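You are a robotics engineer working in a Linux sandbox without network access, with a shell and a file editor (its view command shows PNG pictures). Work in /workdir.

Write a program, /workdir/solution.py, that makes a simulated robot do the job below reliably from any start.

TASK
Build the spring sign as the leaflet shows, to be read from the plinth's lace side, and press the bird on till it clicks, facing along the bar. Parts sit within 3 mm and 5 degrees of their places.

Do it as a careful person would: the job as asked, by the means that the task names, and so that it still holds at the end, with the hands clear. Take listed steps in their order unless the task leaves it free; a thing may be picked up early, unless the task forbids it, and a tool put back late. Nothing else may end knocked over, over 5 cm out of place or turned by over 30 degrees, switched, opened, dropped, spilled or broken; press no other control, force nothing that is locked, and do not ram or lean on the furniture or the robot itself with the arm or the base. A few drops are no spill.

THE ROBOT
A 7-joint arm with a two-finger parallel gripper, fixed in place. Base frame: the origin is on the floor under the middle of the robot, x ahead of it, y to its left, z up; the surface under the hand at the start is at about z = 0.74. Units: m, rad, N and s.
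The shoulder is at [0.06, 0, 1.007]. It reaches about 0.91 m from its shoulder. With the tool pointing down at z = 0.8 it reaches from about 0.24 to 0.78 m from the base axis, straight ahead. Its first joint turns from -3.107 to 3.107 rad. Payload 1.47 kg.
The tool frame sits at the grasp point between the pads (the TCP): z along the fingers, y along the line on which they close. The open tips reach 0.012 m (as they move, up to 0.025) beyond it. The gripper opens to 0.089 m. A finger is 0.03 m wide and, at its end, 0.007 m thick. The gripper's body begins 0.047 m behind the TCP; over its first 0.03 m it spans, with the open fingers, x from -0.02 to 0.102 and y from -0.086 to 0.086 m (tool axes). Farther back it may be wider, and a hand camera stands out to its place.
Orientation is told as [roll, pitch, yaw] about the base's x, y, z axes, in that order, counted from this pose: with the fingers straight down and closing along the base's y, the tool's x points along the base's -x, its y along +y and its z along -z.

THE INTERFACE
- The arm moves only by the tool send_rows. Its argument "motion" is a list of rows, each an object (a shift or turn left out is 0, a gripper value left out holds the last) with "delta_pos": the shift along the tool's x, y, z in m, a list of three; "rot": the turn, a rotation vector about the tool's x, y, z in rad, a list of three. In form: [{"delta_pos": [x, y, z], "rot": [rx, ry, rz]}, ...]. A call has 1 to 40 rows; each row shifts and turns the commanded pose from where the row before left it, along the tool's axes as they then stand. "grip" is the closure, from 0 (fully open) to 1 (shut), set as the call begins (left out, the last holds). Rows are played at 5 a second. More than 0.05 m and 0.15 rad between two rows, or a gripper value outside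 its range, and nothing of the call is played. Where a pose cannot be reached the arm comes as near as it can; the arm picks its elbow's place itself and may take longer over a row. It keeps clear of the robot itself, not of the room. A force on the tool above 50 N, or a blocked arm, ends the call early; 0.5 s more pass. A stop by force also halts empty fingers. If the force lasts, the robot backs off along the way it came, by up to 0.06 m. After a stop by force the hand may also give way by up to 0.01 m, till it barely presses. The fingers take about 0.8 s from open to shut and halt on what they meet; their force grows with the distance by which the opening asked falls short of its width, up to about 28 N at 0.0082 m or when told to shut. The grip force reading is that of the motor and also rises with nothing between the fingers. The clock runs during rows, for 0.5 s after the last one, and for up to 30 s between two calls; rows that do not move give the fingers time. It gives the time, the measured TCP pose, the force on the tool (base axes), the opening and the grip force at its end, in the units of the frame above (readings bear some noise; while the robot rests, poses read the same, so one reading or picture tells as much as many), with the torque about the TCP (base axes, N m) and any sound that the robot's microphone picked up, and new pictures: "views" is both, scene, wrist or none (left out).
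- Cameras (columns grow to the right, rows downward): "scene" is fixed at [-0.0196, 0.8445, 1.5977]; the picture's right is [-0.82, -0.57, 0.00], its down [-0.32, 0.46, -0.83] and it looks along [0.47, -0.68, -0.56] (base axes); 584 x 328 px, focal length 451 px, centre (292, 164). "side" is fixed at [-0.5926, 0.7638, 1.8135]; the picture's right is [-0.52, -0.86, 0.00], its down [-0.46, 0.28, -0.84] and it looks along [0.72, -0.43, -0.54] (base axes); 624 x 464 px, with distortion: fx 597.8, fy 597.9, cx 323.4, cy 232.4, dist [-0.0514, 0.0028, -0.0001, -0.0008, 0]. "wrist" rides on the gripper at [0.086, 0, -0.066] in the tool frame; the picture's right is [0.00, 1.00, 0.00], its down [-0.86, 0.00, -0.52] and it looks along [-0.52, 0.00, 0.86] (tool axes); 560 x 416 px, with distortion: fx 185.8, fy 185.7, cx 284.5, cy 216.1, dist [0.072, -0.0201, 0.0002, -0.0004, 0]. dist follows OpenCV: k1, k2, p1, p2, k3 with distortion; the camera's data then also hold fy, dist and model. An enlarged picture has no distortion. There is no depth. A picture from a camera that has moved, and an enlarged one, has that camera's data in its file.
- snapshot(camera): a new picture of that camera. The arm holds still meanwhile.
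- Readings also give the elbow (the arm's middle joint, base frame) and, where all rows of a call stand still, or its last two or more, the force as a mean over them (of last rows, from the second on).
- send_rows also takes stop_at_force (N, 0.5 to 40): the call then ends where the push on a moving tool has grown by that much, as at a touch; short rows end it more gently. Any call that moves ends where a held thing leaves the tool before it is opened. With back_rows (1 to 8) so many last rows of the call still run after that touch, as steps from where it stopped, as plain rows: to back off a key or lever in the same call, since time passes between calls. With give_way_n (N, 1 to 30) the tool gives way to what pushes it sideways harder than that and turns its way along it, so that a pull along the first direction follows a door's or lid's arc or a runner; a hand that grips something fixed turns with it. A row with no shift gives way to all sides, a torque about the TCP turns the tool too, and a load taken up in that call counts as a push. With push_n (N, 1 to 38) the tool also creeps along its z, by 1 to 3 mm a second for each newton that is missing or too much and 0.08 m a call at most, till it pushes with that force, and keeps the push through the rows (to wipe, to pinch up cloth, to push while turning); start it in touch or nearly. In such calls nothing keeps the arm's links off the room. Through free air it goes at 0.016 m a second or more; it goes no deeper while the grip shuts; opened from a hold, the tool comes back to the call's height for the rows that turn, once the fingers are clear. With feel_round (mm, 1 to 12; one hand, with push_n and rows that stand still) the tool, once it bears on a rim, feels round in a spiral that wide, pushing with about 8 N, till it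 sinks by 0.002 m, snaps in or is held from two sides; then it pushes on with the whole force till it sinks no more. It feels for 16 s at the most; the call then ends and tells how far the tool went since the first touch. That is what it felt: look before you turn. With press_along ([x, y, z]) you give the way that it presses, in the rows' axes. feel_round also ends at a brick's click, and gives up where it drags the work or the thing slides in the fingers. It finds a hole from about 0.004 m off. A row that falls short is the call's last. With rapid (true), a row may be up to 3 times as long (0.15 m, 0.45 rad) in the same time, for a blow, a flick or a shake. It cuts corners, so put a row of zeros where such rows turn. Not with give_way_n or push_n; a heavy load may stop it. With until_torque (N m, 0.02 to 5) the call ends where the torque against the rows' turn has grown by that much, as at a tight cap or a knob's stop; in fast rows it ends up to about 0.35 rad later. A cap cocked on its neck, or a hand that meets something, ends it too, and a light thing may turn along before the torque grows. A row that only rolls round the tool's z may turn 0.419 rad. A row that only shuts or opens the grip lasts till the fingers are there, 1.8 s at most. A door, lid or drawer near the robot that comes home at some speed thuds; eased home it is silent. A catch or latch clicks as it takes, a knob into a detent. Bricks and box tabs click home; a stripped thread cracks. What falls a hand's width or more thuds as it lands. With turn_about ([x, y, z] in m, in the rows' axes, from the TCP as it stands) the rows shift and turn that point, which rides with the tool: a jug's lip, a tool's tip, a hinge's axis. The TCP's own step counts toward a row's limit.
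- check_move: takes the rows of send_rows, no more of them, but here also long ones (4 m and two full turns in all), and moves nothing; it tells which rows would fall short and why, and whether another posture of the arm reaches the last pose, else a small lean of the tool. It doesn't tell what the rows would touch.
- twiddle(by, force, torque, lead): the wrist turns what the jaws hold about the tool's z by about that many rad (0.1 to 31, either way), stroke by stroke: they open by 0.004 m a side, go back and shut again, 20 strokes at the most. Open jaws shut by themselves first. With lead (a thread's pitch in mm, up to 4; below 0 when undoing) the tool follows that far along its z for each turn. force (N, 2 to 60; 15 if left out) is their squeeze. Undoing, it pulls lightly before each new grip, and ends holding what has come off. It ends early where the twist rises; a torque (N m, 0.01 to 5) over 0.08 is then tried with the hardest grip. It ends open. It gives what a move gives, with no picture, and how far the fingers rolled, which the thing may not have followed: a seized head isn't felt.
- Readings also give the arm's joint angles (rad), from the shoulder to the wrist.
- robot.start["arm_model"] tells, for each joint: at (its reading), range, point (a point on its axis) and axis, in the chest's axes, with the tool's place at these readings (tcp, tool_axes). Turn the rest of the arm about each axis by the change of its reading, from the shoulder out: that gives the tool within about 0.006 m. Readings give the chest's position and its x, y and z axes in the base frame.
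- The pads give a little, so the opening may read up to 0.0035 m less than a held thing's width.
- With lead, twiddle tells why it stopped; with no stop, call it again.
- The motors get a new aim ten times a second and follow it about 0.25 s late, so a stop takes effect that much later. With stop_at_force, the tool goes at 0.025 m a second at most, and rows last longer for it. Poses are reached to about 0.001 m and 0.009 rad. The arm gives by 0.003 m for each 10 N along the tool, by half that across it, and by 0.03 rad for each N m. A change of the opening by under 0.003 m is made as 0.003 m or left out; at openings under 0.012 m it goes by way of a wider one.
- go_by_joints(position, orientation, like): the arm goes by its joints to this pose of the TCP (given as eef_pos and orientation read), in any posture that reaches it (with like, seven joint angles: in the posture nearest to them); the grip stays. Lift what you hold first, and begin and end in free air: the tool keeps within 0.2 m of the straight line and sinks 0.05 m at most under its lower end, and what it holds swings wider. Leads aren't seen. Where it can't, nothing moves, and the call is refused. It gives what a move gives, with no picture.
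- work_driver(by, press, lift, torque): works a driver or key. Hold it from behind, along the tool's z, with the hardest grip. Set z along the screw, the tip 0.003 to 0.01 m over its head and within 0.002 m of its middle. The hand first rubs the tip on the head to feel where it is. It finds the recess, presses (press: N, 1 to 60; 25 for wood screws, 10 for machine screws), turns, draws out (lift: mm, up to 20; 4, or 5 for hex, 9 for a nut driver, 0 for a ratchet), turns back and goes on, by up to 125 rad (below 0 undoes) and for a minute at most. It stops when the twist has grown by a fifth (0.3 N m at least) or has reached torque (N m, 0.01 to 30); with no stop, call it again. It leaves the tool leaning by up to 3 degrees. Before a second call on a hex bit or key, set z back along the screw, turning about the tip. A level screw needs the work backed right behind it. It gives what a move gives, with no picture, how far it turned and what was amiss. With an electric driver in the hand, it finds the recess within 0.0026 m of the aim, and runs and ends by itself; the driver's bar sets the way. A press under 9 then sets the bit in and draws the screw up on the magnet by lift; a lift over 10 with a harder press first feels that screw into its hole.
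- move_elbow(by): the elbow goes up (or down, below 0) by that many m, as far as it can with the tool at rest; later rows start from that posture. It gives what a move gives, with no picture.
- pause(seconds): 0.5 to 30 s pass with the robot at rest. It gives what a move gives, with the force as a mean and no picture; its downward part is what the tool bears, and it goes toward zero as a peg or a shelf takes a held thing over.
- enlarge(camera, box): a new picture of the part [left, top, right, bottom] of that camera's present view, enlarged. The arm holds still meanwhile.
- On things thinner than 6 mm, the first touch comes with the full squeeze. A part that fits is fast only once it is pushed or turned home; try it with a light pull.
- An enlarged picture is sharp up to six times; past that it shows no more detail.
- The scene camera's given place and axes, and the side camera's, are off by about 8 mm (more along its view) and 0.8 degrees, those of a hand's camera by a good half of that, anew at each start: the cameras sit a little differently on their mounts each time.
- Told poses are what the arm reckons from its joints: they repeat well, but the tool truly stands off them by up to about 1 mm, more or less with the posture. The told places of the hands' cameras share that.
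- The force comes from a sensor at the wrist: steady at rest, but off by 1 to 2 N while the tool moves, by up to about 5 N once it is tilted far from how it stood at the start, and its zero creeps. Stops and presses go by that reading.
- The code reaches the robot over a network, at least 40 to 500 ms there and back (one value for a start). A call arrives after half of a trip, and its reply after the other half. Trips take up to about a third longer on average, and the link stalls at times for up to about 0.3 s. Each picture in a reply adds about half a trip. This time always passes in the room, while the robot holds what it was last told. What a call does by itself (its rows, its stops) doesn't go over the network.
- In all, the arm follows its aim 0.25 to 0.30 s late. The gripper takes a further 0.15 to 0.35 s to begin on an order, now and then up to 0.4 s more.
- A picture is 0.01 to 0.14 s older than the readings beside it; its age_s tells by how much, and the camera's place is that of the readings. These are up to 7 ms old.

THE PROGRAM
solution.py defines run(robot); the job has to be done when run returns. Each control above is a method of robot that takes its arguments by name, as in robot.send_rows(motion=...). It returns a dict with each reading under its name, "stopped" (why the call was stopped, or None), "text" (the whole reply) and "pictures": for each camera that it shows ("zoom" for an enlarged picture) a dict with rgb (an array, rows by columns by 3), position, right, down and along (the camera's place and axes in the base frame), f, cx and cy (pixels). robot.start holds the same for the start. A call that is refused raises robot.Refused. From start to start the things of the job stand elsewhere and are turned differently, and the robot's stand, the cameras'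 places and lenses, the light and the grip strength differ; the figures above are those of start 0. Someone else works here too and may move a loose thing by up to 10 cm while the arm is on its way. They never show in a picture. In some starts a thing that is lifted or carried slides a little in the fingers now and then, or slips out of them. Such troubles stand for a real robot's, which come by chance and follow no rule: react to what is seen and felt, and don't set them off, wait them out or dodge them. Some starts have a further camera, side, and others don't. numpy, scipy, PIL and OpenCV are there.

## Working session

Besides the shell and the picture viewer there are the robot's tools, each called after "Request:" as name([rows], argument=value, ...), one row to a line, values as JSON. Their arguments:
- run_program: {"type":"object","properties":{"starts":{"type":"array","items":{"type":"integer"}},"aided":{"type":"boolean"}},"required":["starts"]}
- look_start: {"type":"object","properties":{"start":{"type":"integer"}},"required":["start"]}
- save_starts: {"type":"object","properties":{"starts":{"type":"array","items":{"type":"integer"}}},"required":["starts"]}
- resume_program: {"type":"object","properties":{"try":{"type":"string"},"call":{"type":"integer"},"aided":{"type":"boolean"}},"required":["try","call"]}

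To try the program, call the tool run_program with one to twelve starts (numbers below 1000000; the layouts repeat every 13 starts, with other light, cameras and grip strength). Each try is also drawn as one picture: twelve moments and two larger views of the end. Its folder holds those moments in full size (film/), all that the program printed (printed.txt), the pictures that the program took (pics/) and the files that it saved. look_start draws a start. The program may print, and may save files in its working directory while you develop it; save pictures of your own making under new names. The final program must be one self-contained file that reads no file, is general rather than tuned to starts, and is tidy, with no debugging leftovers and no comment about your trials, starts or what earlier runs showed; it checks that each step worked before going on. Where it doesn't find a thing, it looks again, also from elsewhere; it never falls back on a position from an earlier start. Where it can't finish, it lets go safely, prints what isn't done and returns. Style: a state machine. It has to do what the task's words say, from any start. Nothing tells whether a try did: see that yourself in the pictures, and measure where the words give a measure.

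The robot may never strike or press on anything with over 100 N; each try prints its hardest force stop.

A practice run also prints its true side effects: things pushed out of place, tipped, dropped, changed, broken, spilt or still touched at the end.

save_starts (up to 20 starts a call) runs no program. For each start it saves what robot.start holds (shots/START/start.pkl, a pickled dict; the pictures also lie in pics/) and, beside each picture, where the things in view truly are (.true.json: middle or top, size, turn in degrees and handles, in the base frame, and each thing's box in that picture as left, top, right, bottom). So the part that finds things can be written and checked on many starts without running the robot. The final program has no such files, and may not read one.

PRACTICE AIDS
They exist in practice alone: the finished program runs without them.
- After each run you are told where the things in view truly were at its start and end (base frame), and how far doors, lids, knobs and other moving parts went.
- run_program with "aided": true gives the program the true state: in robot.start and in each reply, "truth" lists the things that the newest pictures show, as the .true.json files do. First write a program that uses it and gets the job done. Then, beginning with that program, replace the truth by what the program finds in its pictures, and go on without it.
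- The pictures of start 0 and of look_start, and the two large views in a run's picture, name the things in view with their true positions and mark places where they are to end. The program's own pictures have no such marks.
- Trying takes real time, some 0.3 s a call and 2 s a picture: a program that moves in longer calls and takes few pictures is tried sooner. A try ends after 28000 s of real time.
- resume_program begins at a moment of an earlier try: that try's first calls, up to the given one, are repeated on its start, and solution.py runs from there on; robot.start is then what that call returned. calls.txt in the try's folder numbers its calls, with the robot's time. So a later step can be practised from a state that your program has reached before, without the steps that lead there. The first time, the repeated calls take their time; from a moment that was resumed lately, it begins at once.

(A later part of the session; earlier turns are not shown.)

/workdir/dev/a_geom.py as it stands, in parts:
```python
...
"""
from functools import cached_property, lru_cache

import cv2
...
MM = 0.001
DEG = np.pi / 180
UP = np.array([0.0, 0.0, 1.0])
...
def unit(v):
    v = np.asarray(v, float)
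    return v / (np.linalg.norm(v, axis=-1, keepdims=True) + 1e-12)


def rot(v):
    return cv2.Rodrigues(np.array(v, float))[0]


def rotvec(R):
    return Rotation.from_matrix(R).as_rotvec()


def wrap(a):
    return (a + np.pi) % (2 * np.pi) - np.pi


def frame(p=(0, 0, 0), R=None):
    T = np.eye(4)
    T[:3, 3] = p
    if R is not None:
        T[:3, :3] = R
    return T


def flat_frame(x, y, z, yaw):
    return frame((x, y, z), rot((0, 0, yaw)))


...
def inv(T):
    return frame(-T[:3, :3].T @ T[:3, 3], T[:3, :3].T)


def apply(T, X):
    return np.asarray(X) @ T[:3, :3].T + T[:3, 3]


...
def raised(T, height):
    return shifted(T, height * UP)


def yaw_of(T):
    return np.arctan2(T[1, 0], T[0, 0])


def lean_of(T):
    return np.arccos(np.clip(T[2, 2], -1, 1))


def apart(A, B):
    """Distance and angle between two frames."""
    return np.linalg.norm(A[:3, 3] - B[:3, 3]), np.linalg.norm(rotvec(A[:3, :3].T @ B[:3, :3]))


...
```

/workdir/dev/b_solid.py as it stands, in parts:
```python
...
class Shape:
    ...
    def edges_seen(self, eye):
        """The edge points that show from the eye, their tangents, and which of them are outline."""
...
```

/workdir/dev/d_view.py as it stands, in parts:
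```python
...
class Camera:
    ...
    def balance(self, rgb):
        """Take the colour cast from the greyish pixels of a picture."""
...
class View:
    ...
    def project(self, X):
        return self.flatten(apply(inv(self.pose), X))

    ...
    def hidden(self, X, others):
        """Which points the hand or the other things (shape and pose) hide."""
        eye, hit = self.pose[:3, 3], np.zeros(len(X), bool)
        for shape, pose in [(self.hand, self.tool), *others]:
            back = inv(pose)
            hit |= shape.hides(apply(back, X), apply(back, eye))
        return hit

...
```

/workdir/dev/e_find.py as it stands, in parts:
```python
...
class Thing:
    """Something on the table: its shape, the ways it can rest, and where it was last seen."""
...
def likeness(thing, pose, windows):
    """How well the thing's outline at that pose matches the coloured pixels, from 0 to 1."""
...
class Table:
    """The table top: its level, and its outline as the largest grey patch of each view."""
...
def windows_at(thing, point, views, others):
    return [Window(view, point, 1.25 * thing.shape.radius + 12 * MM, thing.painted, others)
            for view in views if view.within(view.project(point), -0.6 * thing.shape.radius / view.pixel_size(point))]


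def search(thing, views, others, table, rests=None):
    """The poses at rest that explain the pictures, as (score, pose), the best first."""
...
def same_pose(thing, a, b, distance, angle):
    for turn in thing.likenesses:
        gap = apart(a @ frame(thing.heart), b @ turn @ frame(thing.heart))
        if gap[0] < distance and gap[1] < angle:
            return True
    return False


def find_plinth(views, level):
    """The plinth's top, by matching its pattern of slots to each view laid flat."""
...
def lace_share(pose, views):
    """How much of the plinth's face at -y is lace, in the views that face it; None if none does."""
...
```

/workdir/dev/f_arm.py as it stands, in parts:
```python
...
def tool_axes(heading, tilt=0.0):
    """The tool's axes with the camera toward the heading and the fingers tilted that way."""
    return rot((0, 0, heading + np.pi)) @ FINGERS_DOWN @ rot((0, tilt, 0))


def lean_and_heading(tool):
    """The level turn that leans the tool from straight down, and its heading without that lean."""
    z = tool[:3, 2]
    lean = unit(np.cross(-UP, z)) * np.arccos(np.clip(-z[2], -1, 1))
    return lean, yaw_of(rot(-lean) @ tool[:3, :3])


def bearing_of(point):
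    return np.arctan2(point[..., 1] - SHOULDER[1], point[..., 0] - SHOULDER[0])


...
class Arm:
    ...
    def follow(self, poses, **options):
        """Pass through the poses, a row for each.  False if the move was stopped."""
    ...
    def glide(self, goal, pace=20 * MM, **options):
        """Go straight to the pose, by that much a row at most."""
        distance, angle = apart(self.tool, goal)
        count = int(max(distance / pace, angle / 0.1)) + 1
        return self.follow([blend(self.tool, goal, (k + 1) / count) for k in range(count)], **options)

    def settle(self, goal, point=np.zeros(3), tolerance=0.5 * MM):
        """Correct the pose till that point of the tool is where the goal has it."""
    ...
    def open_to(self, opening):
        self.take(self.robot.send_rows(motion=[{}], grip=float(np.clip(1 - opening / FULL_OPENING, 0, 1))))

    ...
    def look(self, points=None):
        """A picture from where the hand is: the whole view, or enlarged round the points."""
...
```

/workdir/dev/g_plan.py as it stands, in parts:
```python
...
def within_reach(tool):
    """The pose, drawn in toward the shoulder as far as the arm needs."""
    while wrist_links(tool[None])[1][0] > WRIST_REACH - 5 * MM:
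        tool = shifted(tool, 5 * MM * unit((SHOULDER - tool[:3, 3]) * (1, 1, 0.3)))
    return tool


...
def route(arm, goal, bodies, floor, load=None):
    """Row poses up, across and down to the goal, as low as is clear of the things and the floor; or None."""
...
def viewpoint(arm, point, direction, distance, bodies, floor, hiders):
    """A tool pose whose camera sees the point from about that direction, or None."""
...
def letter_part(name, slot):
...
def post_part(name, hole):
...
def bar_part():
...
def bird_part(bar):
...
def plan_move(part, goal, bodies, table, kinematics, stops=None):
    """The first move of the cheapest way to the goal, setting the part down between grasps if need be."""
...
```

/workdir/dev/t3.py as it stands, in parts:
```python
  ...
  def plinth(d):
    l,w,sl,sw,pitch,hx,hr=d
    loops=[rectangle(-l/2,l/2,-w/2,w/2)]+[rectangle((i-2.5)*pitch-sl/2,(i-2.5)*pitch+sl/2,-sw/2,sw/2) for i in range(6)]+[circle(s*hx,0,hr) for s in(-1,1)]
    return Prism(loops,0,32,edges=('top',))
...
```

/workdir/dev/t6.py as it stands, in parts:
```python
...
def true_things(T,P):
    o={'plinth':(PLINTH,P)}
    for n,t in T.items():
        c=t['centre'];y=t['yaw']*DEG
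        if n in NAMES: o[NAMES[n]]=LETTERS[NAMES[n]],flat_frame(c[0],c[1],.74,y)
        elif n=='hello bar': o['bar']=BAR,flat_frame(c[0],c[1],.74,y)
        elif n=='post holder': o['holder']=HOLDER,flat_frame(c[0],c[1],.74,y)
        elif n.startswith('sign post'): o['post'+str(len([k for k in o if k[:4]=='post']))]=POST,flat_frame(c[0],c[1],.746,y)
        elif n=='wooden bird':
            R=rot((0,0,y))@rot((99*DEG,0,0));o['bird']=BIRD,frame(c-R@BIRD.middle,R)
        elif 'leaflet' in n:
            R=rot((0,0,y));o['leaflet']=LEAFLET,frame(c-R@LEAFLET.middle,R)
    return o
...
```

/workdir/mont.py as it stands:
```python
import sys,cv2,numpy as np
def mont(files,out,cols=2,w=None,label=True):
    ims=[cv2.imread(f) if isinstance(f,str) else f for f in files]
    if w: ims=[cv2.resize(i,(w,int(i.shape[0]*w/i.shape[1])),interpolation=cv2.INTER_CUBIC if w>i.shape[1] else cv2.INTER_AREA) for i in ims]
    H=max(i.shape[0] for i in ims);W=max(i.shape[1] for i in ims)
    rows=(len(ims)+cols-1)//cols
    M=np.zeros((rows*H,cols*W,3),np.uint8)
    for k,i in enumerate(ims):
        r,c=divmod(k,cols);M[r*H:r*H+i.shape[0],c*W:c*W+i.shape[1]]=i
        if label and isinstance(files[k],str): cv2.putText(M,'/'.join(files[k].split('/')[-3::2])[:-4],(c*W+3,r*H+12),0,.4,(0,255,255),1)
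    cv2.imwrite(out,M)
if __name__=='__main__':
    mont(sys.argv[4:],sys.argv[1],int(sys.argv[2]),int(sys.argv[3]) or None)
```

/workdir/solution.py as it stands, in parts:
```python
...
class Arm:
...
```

```bash
cd /workdir && cat > dev/h_machine.py <<'E'
# ---------------------------------------------------------------- the state machine

class State(Enum):
    SURVEY = "find the plinth and the table"
    CALIBRATE = "measure the camera's mount, and find the lace side"
    TAKE_STOCK = "see where every thing is now"
    CHOOSE = "choose the next part in the leaflet's order"
    LOCATE = "look at that part closely"
    PLAN = "choose a grasp, and where to leave the part"
    PICK = "take the part"
    CARRY = "bring it over where it is to go"
    FIT = "line it up and push it home"
    SET_DOWN = "put it on the table"
    LET_GO = "open and draw back"
    VERIFY = "see that it sits in its place"
    FINISH = "draw the hand clear and tell what is left"
    DONE = "nothing more"


class Stuck(Exception):
    """The arm found no way, or was stopped on it."""


TABLE_LEVEL = 0.74
OVERVIEW = [(0.46, 0.27), (0.66, 0.17), (0.66, -0.17), (0.46, -0.27), (0.46, 0.0)]
OVERVIEW_HEIGHT = 1.04
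IN_HAND = np.array([4 * MM, 0.5 * MM, 4 * MM, 0.01, 0.08, 0.01])
NEARLY_KNOWN = np.array([1.5 * MM, 1.5 * MM, 0.3 * MM, 0.001, 0.001, 0.02])
MOST_TRIES = 12


class SignBuilder:
    def __init__(self, robot):
        self.arm = Arm(robot)
        self.plinth = Thing("plinth", PLINTH, [])
        self.leaflet = Thing("leaflet", LEAFLET, ["white"], heart=(0, 0.03, 0.045))
        self.holder = Thing("post holder", HOLDER, ["brown"], likenesses=HALF_TURNS)
        self.letters = [letter_part(name, slot) for slot, name in enumerate(LETTERS)]
        self.posts = [post_part("left post", 0), post_part("right post", 1)]
        self.bar = bar_part()
        self.bird = bird_part(self.bar)
        self.parts = [*self.letters, *self.posts, self.bar, self.bird]
        self.things = [self.plinth, self.leaflet, self.holder, *self.parts]
        self.level, self.table, self.views = TABLE_LEVEL, None, []
        self.part = self.move = self.held = None
        self.surveys, self.bar_has_room = 0, False

    def run(self):
        state = State.SURVEY
        while state is not State.DONE:
            try:
                state = getattr(self, state.name.lower())()
            except Stuck as trouble:
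                print(f"Trouble while trying to {state.value}: {trouble}")
                state = State.DONE

    # ---- moving and looking

    def bodies(self, *but):
        return [thing.body for thing in self.things if thing.pose is not None and thing not in but]

    def travel(self, goal, headroom=0.1):
        """Go to the pose over the things on the table."""
        holding = self.held is not None
        poses = route(self.arm, goal, self.bodies(self.part) if holding else self.bodies(), self.level + headroom,
                      (self.part.shape, self.held) if holding else None)
        if poses is None:
            raise Stuck("no clear way")
        if not self.arm.follow(poses):
            raise Stuck(self.arm.stopped)
        if apart(self.arm.tool, goal)[0] > 10 * MM or apart(self.arm.tool, goal)[1] > 0.05:
            raise Stuck("the arm fell short")

    def overview(self, shift=(0, 0)):
        """Whole pictures of the table from several places high above it."""
        stations = [frame((x + shift[0], y + shift[1], OVERVIEW_HEIGHT), tool_axes(0, 0.54)) for x, y in OVERVIEW]
        if self.arm.opening < FULL_OPENING - 5 * MM:
            self.arm.open_to(FULL_OPENING)
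        self.views = []
        for station in stations:
            self.travel(station, 0.15)
            self.views.append(self.arm.look())

    def close_view(self, thing, direction, margin=25 * MM):
        """An enlarged picture of the thing from about that direction; None if the hand can't get there."""
        middle = apply(thing.pose, thing.shape.middle)
        tool = viewpoint(self.arm, middle, unit(direction), 0.21 + 0.3 * thing.shape.radius,
                         self.bodies(), self.level + 0.11, self.bodies(thing))
        if tool is None:
            return None
        self.travel(tool)
        return self.look_at(thing.shape, thing.pose, margin)

    def look_at(self, shape, pose, margin=8 * MM):
        corners = np.array(list(product(*zip(shape.lo - margin, shape.hi + margin))))
        return self.arm.look(apply(pose, corners))

    def shows(self, thing, views):
        """How well the thing shows in the views where it is believed to be."""
        heart = apply(thing.pose, thing.heart)
        return likeness(thing, thing.pose, windows_at(thing, heart, views, self.bodies(thing)))

    def find(self, thing, views):
        """Look for the thing in the views.  Gives its lead over any other way that it might lie."""
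        thing.pose = None
        if thing in self.posts and self.find_in_holder(thing, views):
            return 1.0
        found = search(thing, views, self.bodies(), self.table)
        if not found or found[0][0] < 0.25:
            return 0.0
        best, thing.pose = found[0]
        return best - max((score for score, pose in found if not same_pose(thing, thing.pose, pose, 0.01, 0.5)), default=0)

    def find_in_holder(self, post, views):
        if self.holder.pose is None:
            return False
        taken = [other.pose for other in self.posts if other.pose is not None]
        for seat in sorted((self.holder.pose @ seat for seat in HOLDER_SEATS), key=lambda T: np.hypot(*T[:2, 3])):
            if all(apart(seat, pose)[0] > 15 * MM for pose in taken):
                post.pose, support = fit(POST, seat, views, ON_TABLE * (0.3, 0.3, 1, 10, 10, 0.001),
                                         others=self.bodies(post))
                if support > 0.4 and self.shows(post, views) > 0.35:
                    return True
        post.pose = None
        return False

    def goal_of(self, part):
        """The part's place: in the plinth, on the posts as they stand, or on the bar's peg."""
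        goal = self.plinth.pose @ part.place
        if part is self.bar and all(post.fitted for post in self.posts):
            left, right = (apply(post.pose, POST_LENGTH * UP) for post in self.posts)
            return flat_frame(*(left + right)[:2] / 2, goal[2, 3], np.arctan2(*(right - left)[1::-1]))
        if part is self.bird and self.bar.fitted:
            return frame(apply(self.bar.pose, BAR_HEIGHT * UP), goal[:3, :3])
        return goal

    def gauge_hold(self, doubt=IN_HAND):
        """Measure how the part sits in the fingers.  Gives the picture."""
        part, tool = self.part, self.arm.tool
        view = self.look_at(part.shape, tool @ self.held)
        pose, support = fit(part.shape, tool @ self.held, [view], doubt, axes=tool[:3, :3])
        note("hold", self, view, pose, support)
        self.held, part.pose = inv(tool) @ pose, pose
        return view

    def pose_for(self, end):
        """The tool's pose that puts the held part at that pose."""
        return end @ inv(self.held)

    # ---- the states

    def survey(self):
        self.overview()
        self.arm.camera.balance(np.vstack([view.raw for view in self.views]))
        score, pose, view = find_plinth(self.views, self.level)
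        self.plinth.pose, _ = fit(PLINTH, pose, [view], ON_TABLE, (6, 4, 3, 2))
        self.table = Table(self.views, self.level)
        self.find(self.leaflet, self.views)
        return State.CALIBRATE

    def calibrate(self):
        camera, views = self.arm.camera, []
        top = apply(self.plinth.pose, PLINTH_TOP * UP)
        along = wrap(2 * (yaw_of(self.plinth.pose) - bearing_of(top) + np.pi / 2)) / 2 + bearing_of(top) - np.pi / 2
        for turn, tilt, slant, distance in ((-1.2, 0, 0.55, 0.3), (0, 0, 0.3, 0.26), (0.5, 0.5, 0, 0.28),
                                            (1.57, 0.6, -0.25, 0.27), (2.64, -0.3, 0.6, 0.3), (3.14, 0, 0.3, 0.26)):
            axes = tool_axes(along + turn, tilt)
            eye = top + distance * rot((0, 0, along + turn)) @ rot((0, slant, 0)) @ UP
            self.travel(within_reach(frame(eye - axes @ camera.mount[:3, 3], axes)), 0.15)
            views.append(self.look_at(PLINTH, self.plinth.pose, 15 * MM))
        pose, support = fit(PLINTH, self.plinth.pose, views, np.array([0.01, 0.01, 0.001, 0.001, 0.001, 0.1]),
                            (12, 12, 8, 5, 3, 2, 1, 0.6), mount_doubt=MOUNT_DOUBT)
        sides = [(lace_share(pose @ turn, views + self.views), pose @ turn) for turn in HALF_TURNS]
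        self.plinth.pose = max(sides, key=lambda side: 0.3 if side[0] is None else side[0])[1]
        self.level = self.table.level = pose[2, 3]
        self.leaflet.pose = None
        note("calibrated", self, support, [s[0] for s in sides])
        return State.TAKE_STOCK

    def take_stock(self):
        if not self.views:
            self.overview()
        for thing in (self.leaflet, self.bar, self.holder, *self.letters, *self.posts, self.bird):
            if getattr(thing, "fitted", False):
                continue
            if thing.pose is None or self.shows(thing, self.views) < 0.4:
                lead = self.find(thing, self.views)
                note("found", self, thing, lead)
        self.views = []
        return State.CHOOSE

    def choose(self):
        self.part = next((part for part in self.parts if not part.fitted), None)
        if self.part is None:
            return State.FINISH
        self.part.tries += 1
        if self.part.tries > MOST_TRIES:
            return State.FINISH
        return State.LOCATE if self.part.pose is not None else State.TAKE_STOCK

    def locate(self):
        part, views = self.part, []
        if self.arm.opening < FULL_OPENING - 5 * MM:
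            self.arm.open_to(FULL_OPENING)
        inward = unit((SHOULDER - part.pose[:3, 3]) * (1, 1, 0))
        face = part.pose[:3, 1] * np.sign(part.pose[:3, 1] @ inward)
        upright = lean_of(part.pose) < 0.3 and part.shape is not POST
        for turn in (-40, 40, 140, -140):
            view = self.close_view(part, rot((0, 0, turn * DEG)) @ (face if upright else inward) * 0.8 + UP)
            views += [view] * (view is not None)
            if len(views) < 2:
                continue
            before = part.pose
            lead = self.find(part, views)
            note("located", self, views, lead)
            if part.pose is None or apart(before @ frame(part.heart), part.pose @ frame(part.heart))[0] > 0.2:
                return State.TAKE_STOCK
            if lead > 0.06:
                return State.PLAN
        return State.TAKE_STOCK

    def plan(self):
        self.move = plan_move(self.part, self.goal_of(self.part), self.bodies(self.part), self.table, self.arm.kinematics)
        note("planned", self)
        return State.PICK if self.move else State.FINISH

    def pick(self):
        arm, part, grasp = self.arm, self.part, self.move.grasp
        self.travel(raised(self.move.start @ grasp.entry, LIFT + 10 * MM))
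        view = self.look_at(*part.body)
        pose, support = fit(part.shape, self.move.start, [view], NEARLY_KNOWN, (2, 1, 0.6), self.bodies(part))
        note("hover", self, view, pose, support)
        if support < 0.4 or self.shows(part, [view]) < 0.4:
            return State.TAKE_STOCK
        entry = pose @ grasp.entry
        arm.open_to(grasp.opening)
        arm.glide(raised(entry, LIFT))
        arm.settle(raised(entry, LIFT))
        if not arm.glide(entry, 5 * MM, stop_at_force=5):
            raise Stuck(arm.stopped)
        arm.settle(entry)
        arm.open_to(0)
        note("closed", self, entry)
        self.held = inv(arm.tool) @ pose if grasp.entry is grasp.tool else inv(grasp.tool)
        arm.glide(raised(arm.tool, LIFT), 10 * MM)
        self.gauge_hold()
        return State.CARRY

    def carry(self):
        above = 30 * MM + (self.part.sink if self.move.final else 0)
        self.travel(raised(self.pose_for(self.move.end), above))
        self.gauge_hold()
        return State.FIT if self.move.final else State.SET_DOWN

    def fit(self):
        arm, part, goal = self.arm, self.part, self.move.end
        above = raised(goal, part.sink + 5 * MM)
        arm.glide(self.pose_for(above), 8 * MM)
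        view = self.gauge_hold()
        arm.settle(self.pose_for(above), self.held[:3, 3])
        note("lined", self, view, above)
        arm.glide(raised(arm.tool, -part.sink - 5 * MM - 12 * MM), 4 * MM, stop_at_force=4)
        note("sunk", self, goal)
        part.pose = arm.tool @ self.held
        return State.LET_GO

    def set_down(self):
        arm = self.arm
        arm.glide(self.pose_for(raised(self.move.end, 6 * MM)), 8 * MM)
        arm.settle(self.pose_for(raised(self.move.end, 6 * MM)))
        arm.glide(raised(arm.tool, -9 * MM), 2 * MM, stop_at_force=2.5)
        note("sunk", self, self.move.end)
        self.part.pose = self.move.end
        return State.LET_GO

    def let_go(self):
        arm = self.arm
        arm.open_to(self.move.grasp.opening)
        self.held = None
        arm.glide(raised(arm.tool, LIFT + 10 * MM), 10 * MM)
        return State.VERIFY if self.move.final else State.CHOOSE

    def verify(self):
        part = self.part
        self.arm.open_to(FULL_OPENING)
        views = [self.close_view(part, self.plinth.pose[:3, :3] @ (side, -0.7, 1), 10 * MM) for side in (0.6, -0.6)]
        views = [view for view in views if view]
        part.pose, support = fit(part.shape, part.pose, views, ANYWHERE, (4, 3, 2, 1, 0.6), self.bodies(part))
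        note("verified", self, views, support)
        part.fitted = True
        return State.CHOOSE

    def finish(self):
        return State.DONE


def run(robot):
    SignBuilder(robot).run()
E
python3 - <<'E'
s=open('/workdir/dev/a_geom.py').read()
s=s.replace("from functools import cached_property, lru_cache\n","from enum import Enum\nfrom functools import cached_property, lru_cache\nfrom itertools import product\n")
open('/workdir/dev/a_geom.py','w').write(s)
E
cat > dev/z_note.py <<'E'


np.set_printoptions(suppress=True,linewidth=200,precision=1)
import time as _time, pickle as _pickle
_n=[0];_t0=_time.time()
def _six(T): return '(%s | %s)'%(' '.join('%.1f'%v for v in T[:3,3]*1e3),' '.join('%.1f'%v for v in rotvec(T[:3,:3])/DEG))
def _draw(view,items,tag):
    im=view.raw[...,::-1].copy()
    for shape,pose in items:
        X,_,o=shape.edges_seen(apply(inv(pose),view.pose[:3,3]))
        if not len(X): continue
        W=apply(pose,X);h=view.hidden(W,[])
        for u,oo in zip(view.project(W[~h]),o[~h]):
            x,y=int(round(u[0])),int(round(u[1]))
            if 0<=x<im.shape[1] and 0<=y<im.shape[0]: im[y:y+2,x:x+2]=(0,255,0) if oo else (255,255,0)
    _n[0]+=1;cv2.imwrite('d%03d_%s.jpg'%(_n[0],tag.replace(' ','_')),im,[1,88]);return _n[0]
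def note(what,b,*a):
    p=b.part;n=p.name if p else '';arm=b.arm;s=''
    if what=='calibrated': s='sup %.2f lace %s plinth %s'%(a[0],a[1],_six(b.plinth.pose))
    elif what=='found': n=a[0].name;s='lead %.2f %s'%(a[1],_six(a[0].pose) if a[0].pose is not None else None)
    elif what=='located':
        s='lead %.2f %s'%(a[1],_six(p.pose) if p.pose is not None else None)
        for v in a[0][-2:]: s+=' #%d'%_draw(v,[p.body] if p.pose is not None else [],'loc_'+n)
    elif what=='planned':
        m=b.move;s='none' if m is None else 'w%d final %s cost %.1f tilt %d>%d end %s'%(m.grasp.width/MM,m.final,m.cost,np.arccos(max(-1,min(1,-(m.start@m.grasp.entry)[2,2])))/DEG,np.arccos(max(-1,min(1,-(m.end@m.grasp.tool)[2,2])))/DEG,_six(m.end))
    elif what=='hover': s='sup %.2f like %.2f d %s #%d'%(a[2],b.shows(p,[a[0]]),_six(inv(b.move.start)@a[1]),_draw(a[0],[(p.shape,a[1])],'hover_'+n))
    elif what=='closed': s='w %.1f err %s F %s q %s'%(arm.opening/MM,_six(inv(a[0])@arm.tool),arm.force,arm.joints)
    elif what=='hold': s='sup %.2f w %.1f d %s #%d'%(a[2],arm.opening/MM,_six(inv(arm.tool@b.held)@a[1]),_draw(a[0],[(p.shape,a[1]),b.plinth.body],'hold_'+n))
    elif what=='lined':
        q,su=fit(PLINTH,b.plinth.pose,[a[0]],NEARLY_KNOWN,(2,1,.6),b.bodies(b.plinth))
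        s='off %s plinth %.2f %s'%(_six(inv(a[1])@arm.tool@b.held),su,_six(inv(b.plinth.pose@p.place)@q@p.place))
    elif what=='sunk': s='off %s F %s %s'%(_six(inv(a[0])@arm.tool@b.held),arm.force,(arm.stopped or '')[:60])
    elif what=='verified':
        s='sup %.2f off %s'%(a[1],_six(inv(b.move.end)@p.pose))
        for v in a[0]: s+=' #%d'%_draw(v,[p.body],'ver_'+n)
    else: s=' '.join(_six(x) if getattr(x,'shape',0)==(4,4) else '%.2f'%x if isinstance(x,float) else '#%d'%_draw(x,[p.body] if p and p.pose is not None else [],what) if isinstance(x,View) else str(x) for x in a)
    with open('notes.txt','a') as f: f.write('%3d %s %s: %s\n'%(_time.time()-_t0,what,n,s))
E
cat > build.sh <<'E'
#!/bin/bash
# dev build: modules + notes (+ extra file)
cd /workdir && cat dev/[a-k]_*.py dev/z_note.py $1 > solution.py && python3 -c "import ast;ast.parse(open('solution.py').read())"
E
chmod +x build.sh && ./build.sh; sed -i 's/\[a-k\]_/[a-g]_/' dev/lib.py
```

```text
(no output)
```

Request:
run_program(starts=[3])

```text
start 3: the program ran to its end; ended at 344 s after 162 calls; force stops 0; side effects: none; picture: runs/009_start3/film.png
truly, at the start (base frame, m): pink letter middle [0.58, -0.269, 0.782], turned 137.0 degrees; yellow letter middle [0.502, 0.19, 0.782], turned 10.0 degrees; teal letter middle [0.721, -0.254, 0.782], turned 50.0 degrees; wooden tulip middle [0.642, 0.306, 0.783], turned -149.0 degrees; purple letter middle [0.636, -0.334, 0.782], turned -55.0 degrees; blue letter middle [0.466, 0.137, 0.782], turned 150.0 degrees; sign post middle [0.688, 0.361, 0.806], turned -52.0 degrees; sign post middle [0.719, 0.322, 0.806], turned -52.0 degrees; hello bar middle [0.755, 0.028, 0.762], turned -79.0 degrees; wooden bird middle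 [0.446, -0.183, 0.749], turned -165.0 degrees; sign plinth middle [0.637, 0.005, 0.756], turned -79.0 degrees
truly, at the end (base frame, m): pink letter middle [0.614, 0.122, 0.798], turned -79.0 degrees; yellow letter middle [0.624, 0.075, 0.798], turned -79.0 degrees; teal letter middle [0.632, 0.028, 0.798], turned -79.0 degrees; wooden tulip middle [0.642, -0.019, 0.799], turned -79.0 degrees; purple letter middle [0.651, -0.066, 0.798], turned -79.0 degrees; blue letter middle [0.466, 0.137, 0.782], turned 150.0 degrees; sign post middle [0.688, 0.361, 0.806], turned -52.0 degrees; sign post middle [0.719, 0.322, 0.806], turned -52.0 degrees; hello bar middle [0.755, 0.028, 0.762], turned -79.0 degrees; wooden bird middle [0.446, -0.183, 0.749], turned -165.0 degrees; sign plinth middle [0.637, 0.005, 0.756], turned -79.0 degrees; post holder middle [0.704, 0.342, 0.752], turned -52.0 degrees
Trouble while trying to look at that part closely: the arm fell short
```

```bash
cd /workdir && ls runs/009_start3 | head -20 | tr '\n' ' '; cat runs/009_start3/notes.txt | cut -c1-170; tail -5 runs/009_start3/calls.txt | cut -c1-300
```

```text
calls.txt d001_loc_S.jpg d002_loc_S.jpg d003_hover_S.jpg d004_hold_S.jpg d005_hold_S.jpg d006_hold_S.jpg d007_ver_S.jpg d008_ver_S.jpg d009_loc_P.jpg d010_loc_P.jpg d011_hover_P.jpg d012_hold_P.jpg d013_hold_P.jpg d014_hold_P.jpg d015_ver_P.jpg d016_ver_P.jpg d017_loc_R.jpg d018_loc_R.jpg d019_hover_R.jpg  20 calibrated : sup 1.00 lace [np.float64(0.9740990990990991), None] plinth (637.4 3.9 740.5 | -0.0 -0.1 -78.9)
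 21 found leaflet: lead 0.29 (813.3 -31.9 742.8 | -0.0 -0.2 -77.7)
 21 found bar: lead 0.45 (755.3 27.4 740.5 | -0.1 -0.0 101.2)
 22 found post holder: lead 0.41 (703.1 341.3 740.5 | -0.0 -0.0 128.2)
 23 found S: lead 0.15 (580.3 -269.8 740.5 | 0.0 0.1 135.8)
 25 found P: lead 0.24 (501.2 188.9 740.4 | 0.0 -0.0 10.3)
 26 found R: lead 0.34 (721.7 -254.5 740.5 | -0.1 -0.1 50.5)
 27 found tulip: lead 0.46 (641.6 305.7 740.5 | 0.0 0.0 31.5)
 28 found N: lead 0.07 (636.7 -335.0 740.4 | -0.0 -0.0 -55.3)
 29 found G: lead 0.06 (465.6 135.9 740.4 | 0.0 0.0 150.4)
 29 found left post: lead 1.00 (687.1 360.7 746.4 | 0.0 -0.1 128.2)
 29 found right post: lead 1.00 (718.0 321.3 746.5 | 0.0 0.0 128.2)
 30 found bird: lead 0.26 (451.3 -205.3 753.3 | 16.8 -128.9 -110.1)
 36 located S: lead 0.25 (579.1 -269.0 740.4 | -0.1 -0.1 137.0) #1 #2
 36 planned S: w12 final True cost 0.3 tilt 0>0 end (614.2 121.7 752.3 | -0.0 -0.1 -78.9)
 38 hover S: sup 0.96 like 0.73 d (-1.7 -0.2 -0.1 | 0.2 0.0 -0.3) #3
 40 closed S: w 12.0 err (-0.2 -0.4 0.2 | -0.1 -0.2 0.1) F [0.2 0.1 0.2] q [ 0.5  1.5 -1.6  1.6  1.5  1.6  2.7]
 43 hold S: sup 1.00 w 12.0 d (-0.2 -0.0 0.1 | -0.4 -0.2 0.1) #4
 50 hold S: sup 0.99 w 12.0 d (0.1 -0.0 0.2 | 0.0 0.1 0.0) #5
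 52 hold S: sup 0.99 w 12.0 d (0.0 0.1 -0.0 | 0.1 -0.0 -0.0) #6
 54 lined S: off (-0.4 0.3 0.1 | 0.2 -0.0 -0.2) plinth 0.99 (-0.8 0.6 -0.4 | -0.0 -0.0 -0.0)
 56 sunk S: off (-0.9 0.8 3.9 | 0.3 -0.0 -0.2) F [0.5 0.3 0.6] stopped in row 8: the force on the tool changed by as much a
 60 verified S: sup 0.92 off (-0.8 1.3 4.4 | 0.3 -0.5 -0.1) #7 #8
 63 located P: lead 0.58 (501.6 189.2 740.4 | 0.0 0.0 10.2) #9 #10
 63 planned P: w12 final True cost 0.0 tilt 0>0 end (623.4 74.6 752.4 | -0.0 -0.1 -78.9)
 65 hover P: sup 0.97 like 0.82 d (0.1 0.1 0.0 | -0.1 0.0 -0.2) #11
 69 closed P: w 12.0 err (-0.1 0.8 0.3 | -0.1 0.1 0.1) F [0.6 0.  0. ] q [ 1.6  1.7 -1.7  2.1  1.6  1.8 -0.6]
 71 hold P: sup 1.00 w 12.0 d (-0.1 -1.0 0.3 | -0.2 0.1 -0.2) #12
 75 hold P: sup 0.96 w 12.0 d (-1.1 -0.1 -1.3 | 0.0 1.3 0.3) #13
 77 hold P: sup 0.99 w 12.0 d (-0.0 0.0 0.1 | 0.0 0.1 -0.0) #14
 78 lined P: off (0.3 -0.3 -0.0 | -0.0 -0.1 -0.2) plinth 0.99 (-1.0 0.6 -0.4 | -0.0 -0.0 -0.0)
 79 sunk P: off (-0.5 0.1 19.2 | 0.1 -0.1 -0.2) F [0.2 0.3 0.4] stopped in row 4: the force on the tool changed by as much a
 84 verified P: sup 0.40 off (-0.2 1.7 18.2 | 1.6 -0.4 -2.5) #15 #16
 87 located R: lead 0.68 (721.6 -254.0 740.4 | -0.1 0.0 50.3) #17 #18
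 87 planned R: w12 final True cost 0.5 tilt 0>0 end (632.7 27.5 752.4 | -0.0 -0.1 -78.9)
 89 hover R: sup 0.96 like 0.85 d (-1.7 -0.0 -0.2 | -0.0 0.0 -0.1) #19
 91 closed R: w 12.0 err (-0.3 -0.2 0.1 | 0.2 0.3 -0.0) F [0.7 0.  0. ] q [ 0.   1.5 -1.7  0.8  1.6  1.7 -1.6]
 94 hold R: sup 0.99 w 12.0 d (0.1 0.1 0.1 | -0.1 0.4 0.1) #20
 99 hold R: sup 0.96 w 12.0 d (0.0 -0.0 0.0 | 0.0 0.0 -0.0) #21
101 hold R: sup 0.97 w 12.0 d (0.0 0.1 0.0 | 0.1 0.0 -0.1) #22
101 lined R: off (-0.2 0.0 0.6 | -0.1 -0.1 0.1) plinth 0.99 (-0.9 0.7 -0.2 | 0.0 -0.0 0.0)
103 sunk R: off (-0.9 0.1 4.1 | -0.0 0.1 -0.0) F [1.1 0.4 0.7] stopped in row 8: the force on the tool changed by as much a
108 verified R: sup 0.95 off (-0.5 0.5 4.2 | 0.1 -0.2 -0.0) #23 #24
112 located tulip: lead 0.54 (643.3 306.1 740.5 | -0.1 -0.0 31.1) #25 #26
112 planned tulip: w12 final True cost 0.3 tilt 0>0 end (642.0 -19.6 752.5 | -0.0 -0.1 -78.9)
114 hover tulip: sup 0.82 like 0.61 d (-0.1 0.1 0.0 | -0.1 0.0 -0.5) #27
119 closed tulip: w 12.5 err (0.1 -0.5 0.1 | 0.0 0.0 -0.2) F [ 0.5  0.3 -0.2] q [ 1.2  1.5 -1.6  1.2  1.5  1.6  2.6]
122 hold tulip: sup 0.86 w 12.7 d (-0.6 0.5 -3.1 | 0.0 0.6 0.1) #28
126 hold tulip: sup 0.65 w 12.7 d (1.9 0.2 -0.4 | 0.2 -2.9 0.4) #29
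128 hold tulip: sup 0.70 w 12.7 d (-0.0 -0.2 -0.1 | -0.2 -0.2 -0.1) #30
128 lined tulip: off (0.3 0.2 0.6 | 0.1 -0.2 0.2) plinth 1.00 (-0.3 0.2 -0.5 | 0.0 -0.0 -0.1)
130 sunk tulip: off (0.7 0.2 23.7 | -0.1 -0.4 0.2) F [ 0.3 -0.3 -0.1] stopped in row 3: the force on the tool changed by as much a
134 verified tulip: sup 0.30 off (-0.0 2.0 14.2 | -0.6 -0.5 -1.9) #31 #32
138 located N: lead 0.20 (636.5 -334.0 740.4 | 0.0 -0.0 -55.5) #33 #34
138 planned N: w12 final True cost 0.0 tilt 0>0 end (651.2 -66.7 752.6 | -0.0 -0.1 -78.9)
139 hover N: sup 0.99 like 0.78 d (0.5 -1.3 -0.4 | -0.1 -0.0 -0.1) #35
142 closed N: w 12.0 err (0.4 0.2 -0.3 | -0.3 0.2 0.1) F [ 0.3  0.3 -0.6] q [ 0.1  1.5 -1.6  1.2  1.5  1.6 -0.1]
144 hold N: sup 1.00 w 12.0 d (-1.0 -0.3 0.3 | 0.2 -0.1 -0.0) #36
147 hold N: sup 0.95 w 12.0 d (0.2 -0.1 -0.0 | -0.1 -0.2 0.0) #37
149 hold N: sup 0.97 w 12.0 d (0.1 0.1 0.1 | 0.0 0.0 -0.1) #38
149 lined N: off (0.1 0.3 -0.5 | 0.1 -0.2 0.2) plinth 0.98 (-0.6 0.2 -0.6 | 0.0 -0.1 -0.0)
151 sunk N: off (-0.4 0.3 18.7 | 0.1 -0.1 0.2) F [0.9 1.8 0.2] stopped in row 4: the force on the tool changed by as much a
156 verified N: sup 0.44 off (-1.1 1.6 21.9 | 1.3 0.3 0.6) #39 #40
158 333.1 s send_rows
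159 333.6 s enlarge
160 337.8 s send_rows
161 338.3 s enlarge
162 343.4 s send_rows
```

View /workdir/runs/009_start3/film.png

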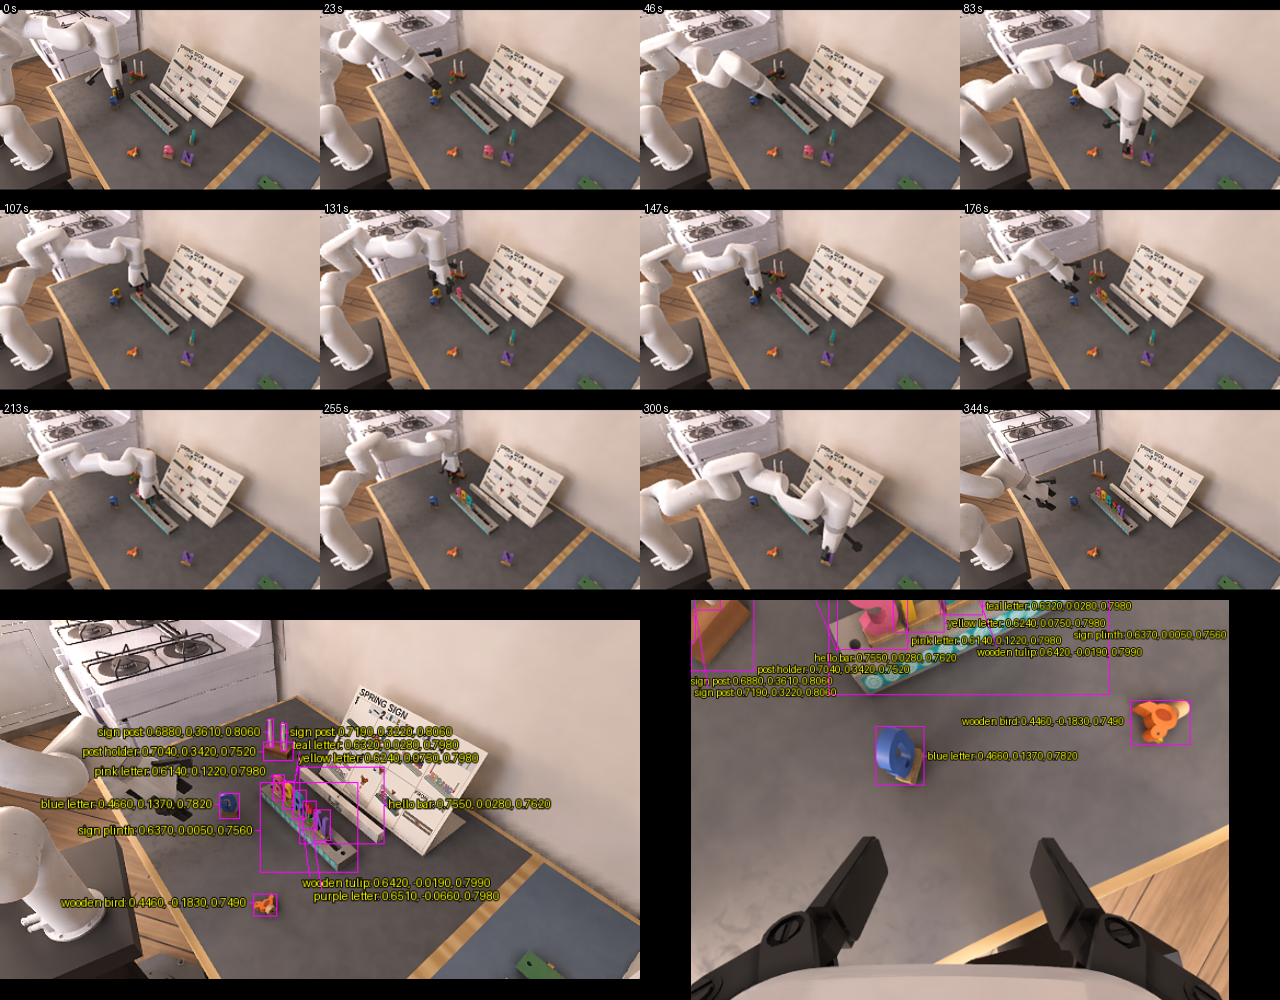

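```bash
cd /workdir && R=runs/009_start3; python3 mont.py v/a.png 3 560 $R/d006* $R/d012* $R/d014* $R/d027* $R/d028* $R/d030* $R/d025* $R/d026* $R/d038*
```

```text
(no output)
```

View /workdir/v/a.png

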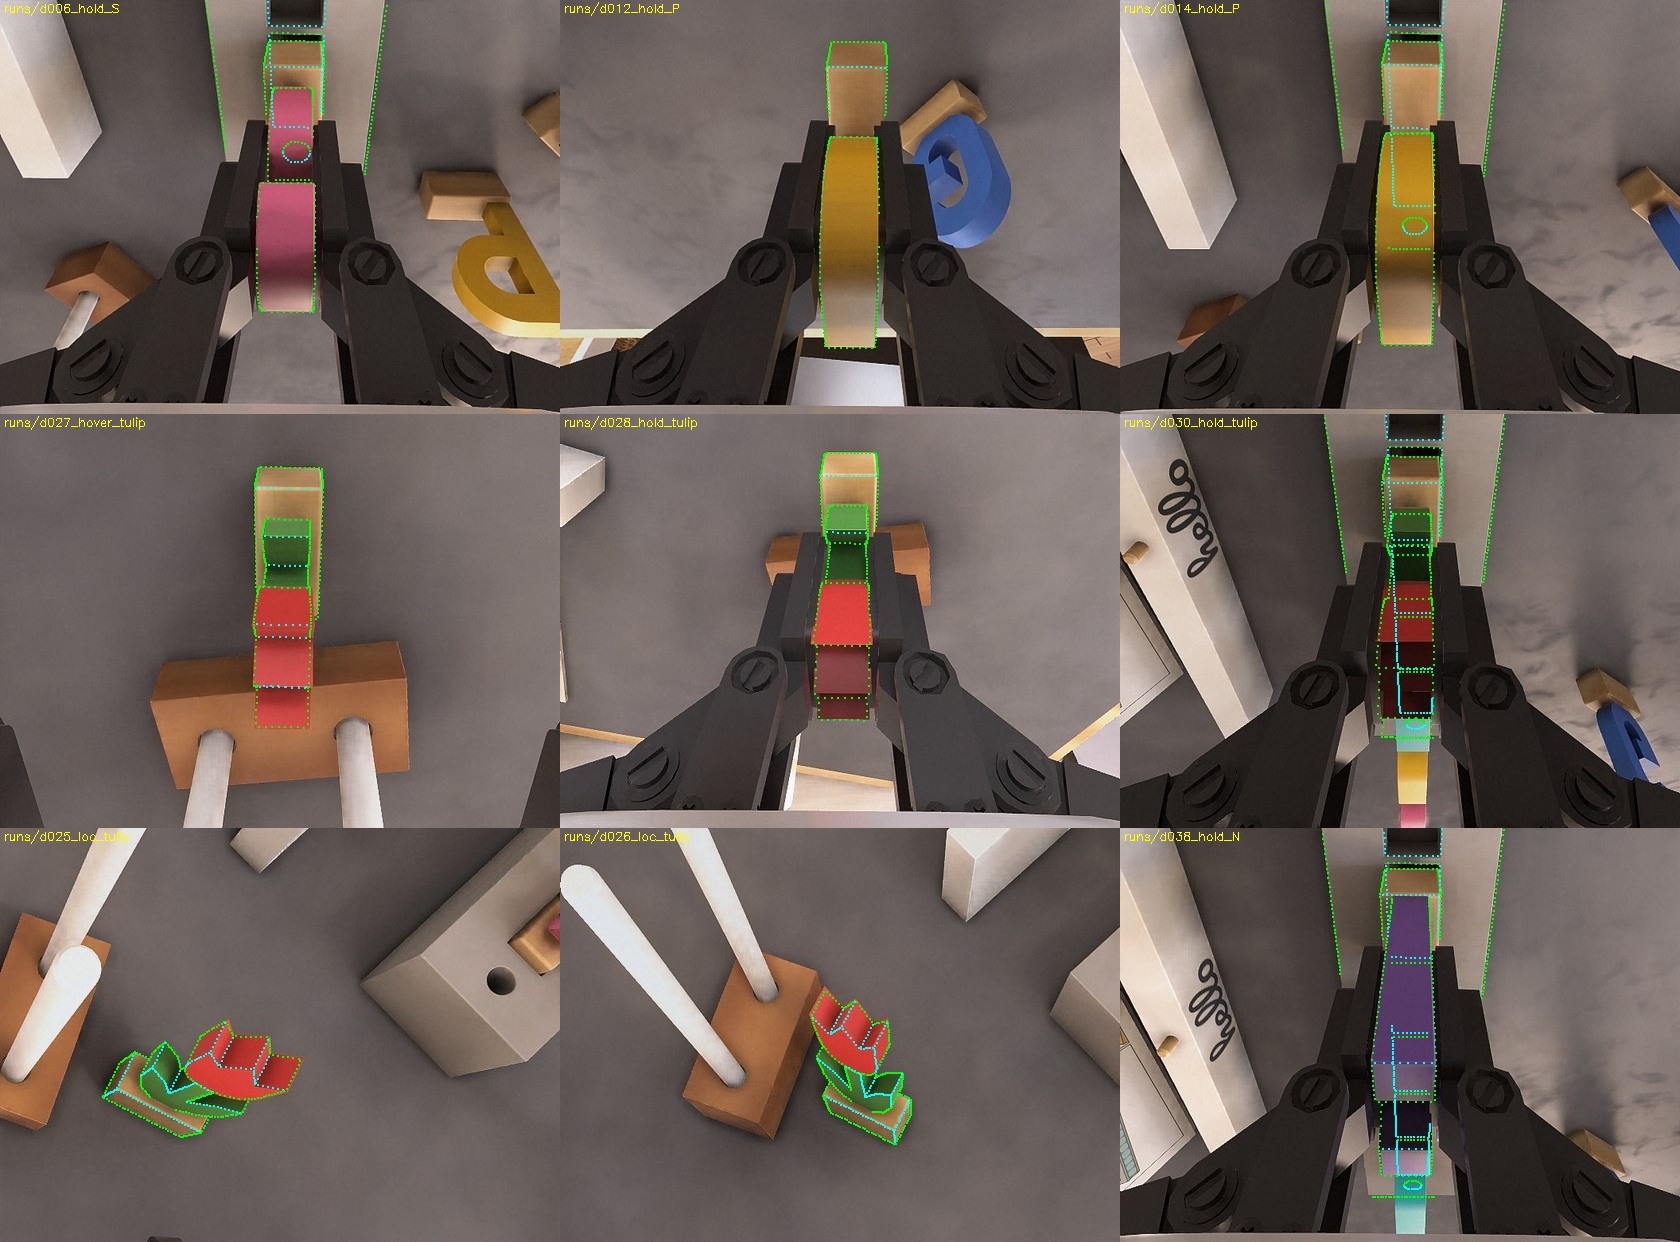

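```bash
cd /workdir && cat > dev/x1.py <<'E'
_take=Arm.take
def take(self,r):
    _take(self,r)
    l,h=lean_and_heading(self.tool)
    with open('joints.txt','a') as f: f.write('%s q %s elbow %s p %s h %d lean %s %s\n'%(r.get('clock'),np.round(self.joints,1),np.round(np.array(r['elbow'])*100),np.round(self.tool[:3,3]*100),h/DEG,np.round(l[:2]/DEG),(self.stopped or '')[:50]))
Arm.take=take
def plan(self):
    r=self.arm.robot.move_elbow(by=.3);print(r['text'][:400]);self.arm.take(r)
    self.travel(frame((.5,.2,1.0),tool_axes(0)));self.travel(frame((.5,-.2,1.0),tool_axes(-1.5)));self.travel(frame((.6,.1,.95),tool_axes(2.5)))
    print(self.arm.robot.check_move(motion=[{"delta_pos":[0,0,-.05]},{"delta_pos":[0,.6,0]}]))
    return State.DONE
SignBuilder.plan=plan
E
./build.sh dev/x1.py
```

```text
(no output)
```

Request:
run_program(starts=[3], aided=true)

```text
start 3: the program ran to its end; ended at 93 s after 31 calls; force stops 0; side effects: none; picture: runs/010_start3/film.png
truly, at the start (base frame, m): pink letter middle [0.58, -0.269, 0.782], turned 137.0 degrees; yellow letter middle [0.502, 0.19, 0.782], turned 10.0 degrees; teal letter middle [0.721, -0.254, 0.782], turned 50.0 degrees; wooden tulip middle [0.642, 0.306, 0.783], turned -149.0 degrees; purple letter middle [0.636, -0.334, 0.782], turned -55.0 degrees; blue letter middle [0.466, 0.137, 0.782], turned 150.0 degrees; sign post middle [0.688, 0.361, 0.806], turned -52.0 degrees; sign post middle [0.719, 0.322, 0.806], turned -52.0 degrees; hello bar middle [0.755, 0.028, 0.762], turned -79.0 degrees; wooden bird middle [0.446, -0.183, 0.749], turned -165.0 degrees; sign plinth middle [0.637, 0.005, 0.756], turned -79.0 degrees
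truly, at the end (base frame, m): pink letter middle [0.58, -0.269, 0.782], turned 137.0 degrees; yellow letter middle [0.502, 0.19, 0.782], turned 10.0 degrees; teal letter middle [0.721, -0.254, 0.782], turned 50.0 degrees; wooden tulip middle [0.642, 0.306, 0.783], turned -149.0 degrees; purple letter middle [0.636, -0.334, 0.782], turned -55.0 degrees; blue letter middle [0.466, 0.137, 0.782], turned 150.0 degrees; sign post middle [0.688, 0.361, 0.806], turned -52.0 degrees; sign post middle [0.719, 0.322, 0.806], turned -52.0 degrees; hello bar middle [0.755, 0.028, 0.762], turned -79.0 degrees; wooden bird middle [0.446, -0.183, 0.749], turned -165.0 degrees; sign plinth middle [0.637, 0.005, 0.756], turned -79.0 degrees; post holder middle [0.704, 0.342, 0.752], turned -52.0 degrees; spring sign leaflet middle [0.909, -0.011, 0.873], turned -78.0 degrees
rce: [-0.1, -0.3, -0.2]
wrist_torque: [0.03, -0.02, 0.0]
grip_width: 0.0888
gripper_force: 0.1
joint angles: [-0.164, 0.417, -0.681, 1.881, 0.667, 0.831, -1.255]
elbow: [0.2079, -0.0579, 1.258]
out of reach, approached as far as the arm can: row 1
chest position: [0.0, -0.0, 1.0068]
chest axes: [[1.0, 0.0, 
{'stopped': None, 'text': 'would fall short: row 2 (row 2: the arm is stretched; short by 0.433 m and 0.0 rad; no clear posture reaches the last pose from here)', 'would fall short': 'row 2 (row 2: the arm is stretched; short by 0.433 m and 0.0 rad; no clear posture reaches the last pose from here)', 'truth': [{'name': 'pink letter', 'centre': [0.58, -0.269, 0.782], 'size': [0.044, 0.02, 0.084], 'yaw': 137.0, 'tilt': 0, 'foot_top_z': [0.74, 0.824]}, {'name': 'yellow letter', 'centre': [0.502, 0.19, 0.782], 'size': [0.044, 0.02, 0.084], 'yaw': 10.0, 'tilt': 0, 'foot_top_z': [0.74, 0.823]}, {'name': 'teal letter',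 'centre': [0.721, -0.254, 0.782], 'size': [0.044, 0.02, 0.084], 'yaw': 50.0, 'tilt': 0, 'foot_top_z': [0.74, 0.823]}, {'name': 'wooden tulip', 'centre': [0.642, 0.306, 0.783], 'size': [0.044, 0.02, 0.086], 'yaw': -149.0, 'tilt': 0, 'foot_top_z': [0.74, 0.825]}, {'name': 'purple letter', 'centre': [0.636, -0.334, 0.782], 'size': [0.044, 0.02, 0.084], 'yaw': -55.0, 'tilt': 0, 'foot_top_z': [0.74, 0.823]}, {'name': 'blue letter', 'centre': [0.466, 0.137, 0.782], 'size': [0.044, 0.02, 0.083], 'yaw': 150.0, 'tilt': 0, 'foot_top_z': [0.74, 0.823]}, {'name': 'sign post', 'centre': [0.688, 0.361, 0.806], 'size': [0.012, 0.012, 0.12], 'yaw': -52.0, 'tilt': 0, 'foot_top_z': [0.746, 0.866]}, {'name': 'sign post', 'centre': [0.719, 0.322, 0.806], 'size': [0.012, 0.012, 0.12], 'yaw': -52.0, 'tilt': 0, 'foot_top_z': [0.746, 0.866]}, {'name': 'hello bar', 'centre': [0.755, 0.028, 0.762], 'size': [0.344, 0.022, 0.045], 'yaw': -79.0, 'tilt': 0, 'foot_top_z': [0.74, 0.785]}, {'name': 'wooden bird', 'centre': [0.446, -0.183, 0.749], 'size': [0.055, 0.022, 0.044], 'yaw': -165.0, 'tilt': 99, 'foot_top_z': [0.734, 0.764]}, {'name': 'sign plinth', 'centre': [0.637, 0.005, 0.756], 'size': [0.35, 0.066, 0.032], 'yaw': -79.0, 'tilt': 0, 'foot_top_z': [0.74, 0.772]}, {'name': 'post holder', 'centre': [0.704, 0.342, 0.752], 'size': [0.09, 0.044, 0.024], 'yaw': -52.0, 'tilt': 0, 'foot_top_z': [0.74, 0.764]}, {'name': 'spring sign leaflet', 'centre': [0.909, -0.011, 0.873], 'size': [0.42, 0.193, 0.265], 'yaw': -78.0, 'tilt': 0, 'foot_top_z': [0.74, 1.005]}], 'pictures': {}}
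```

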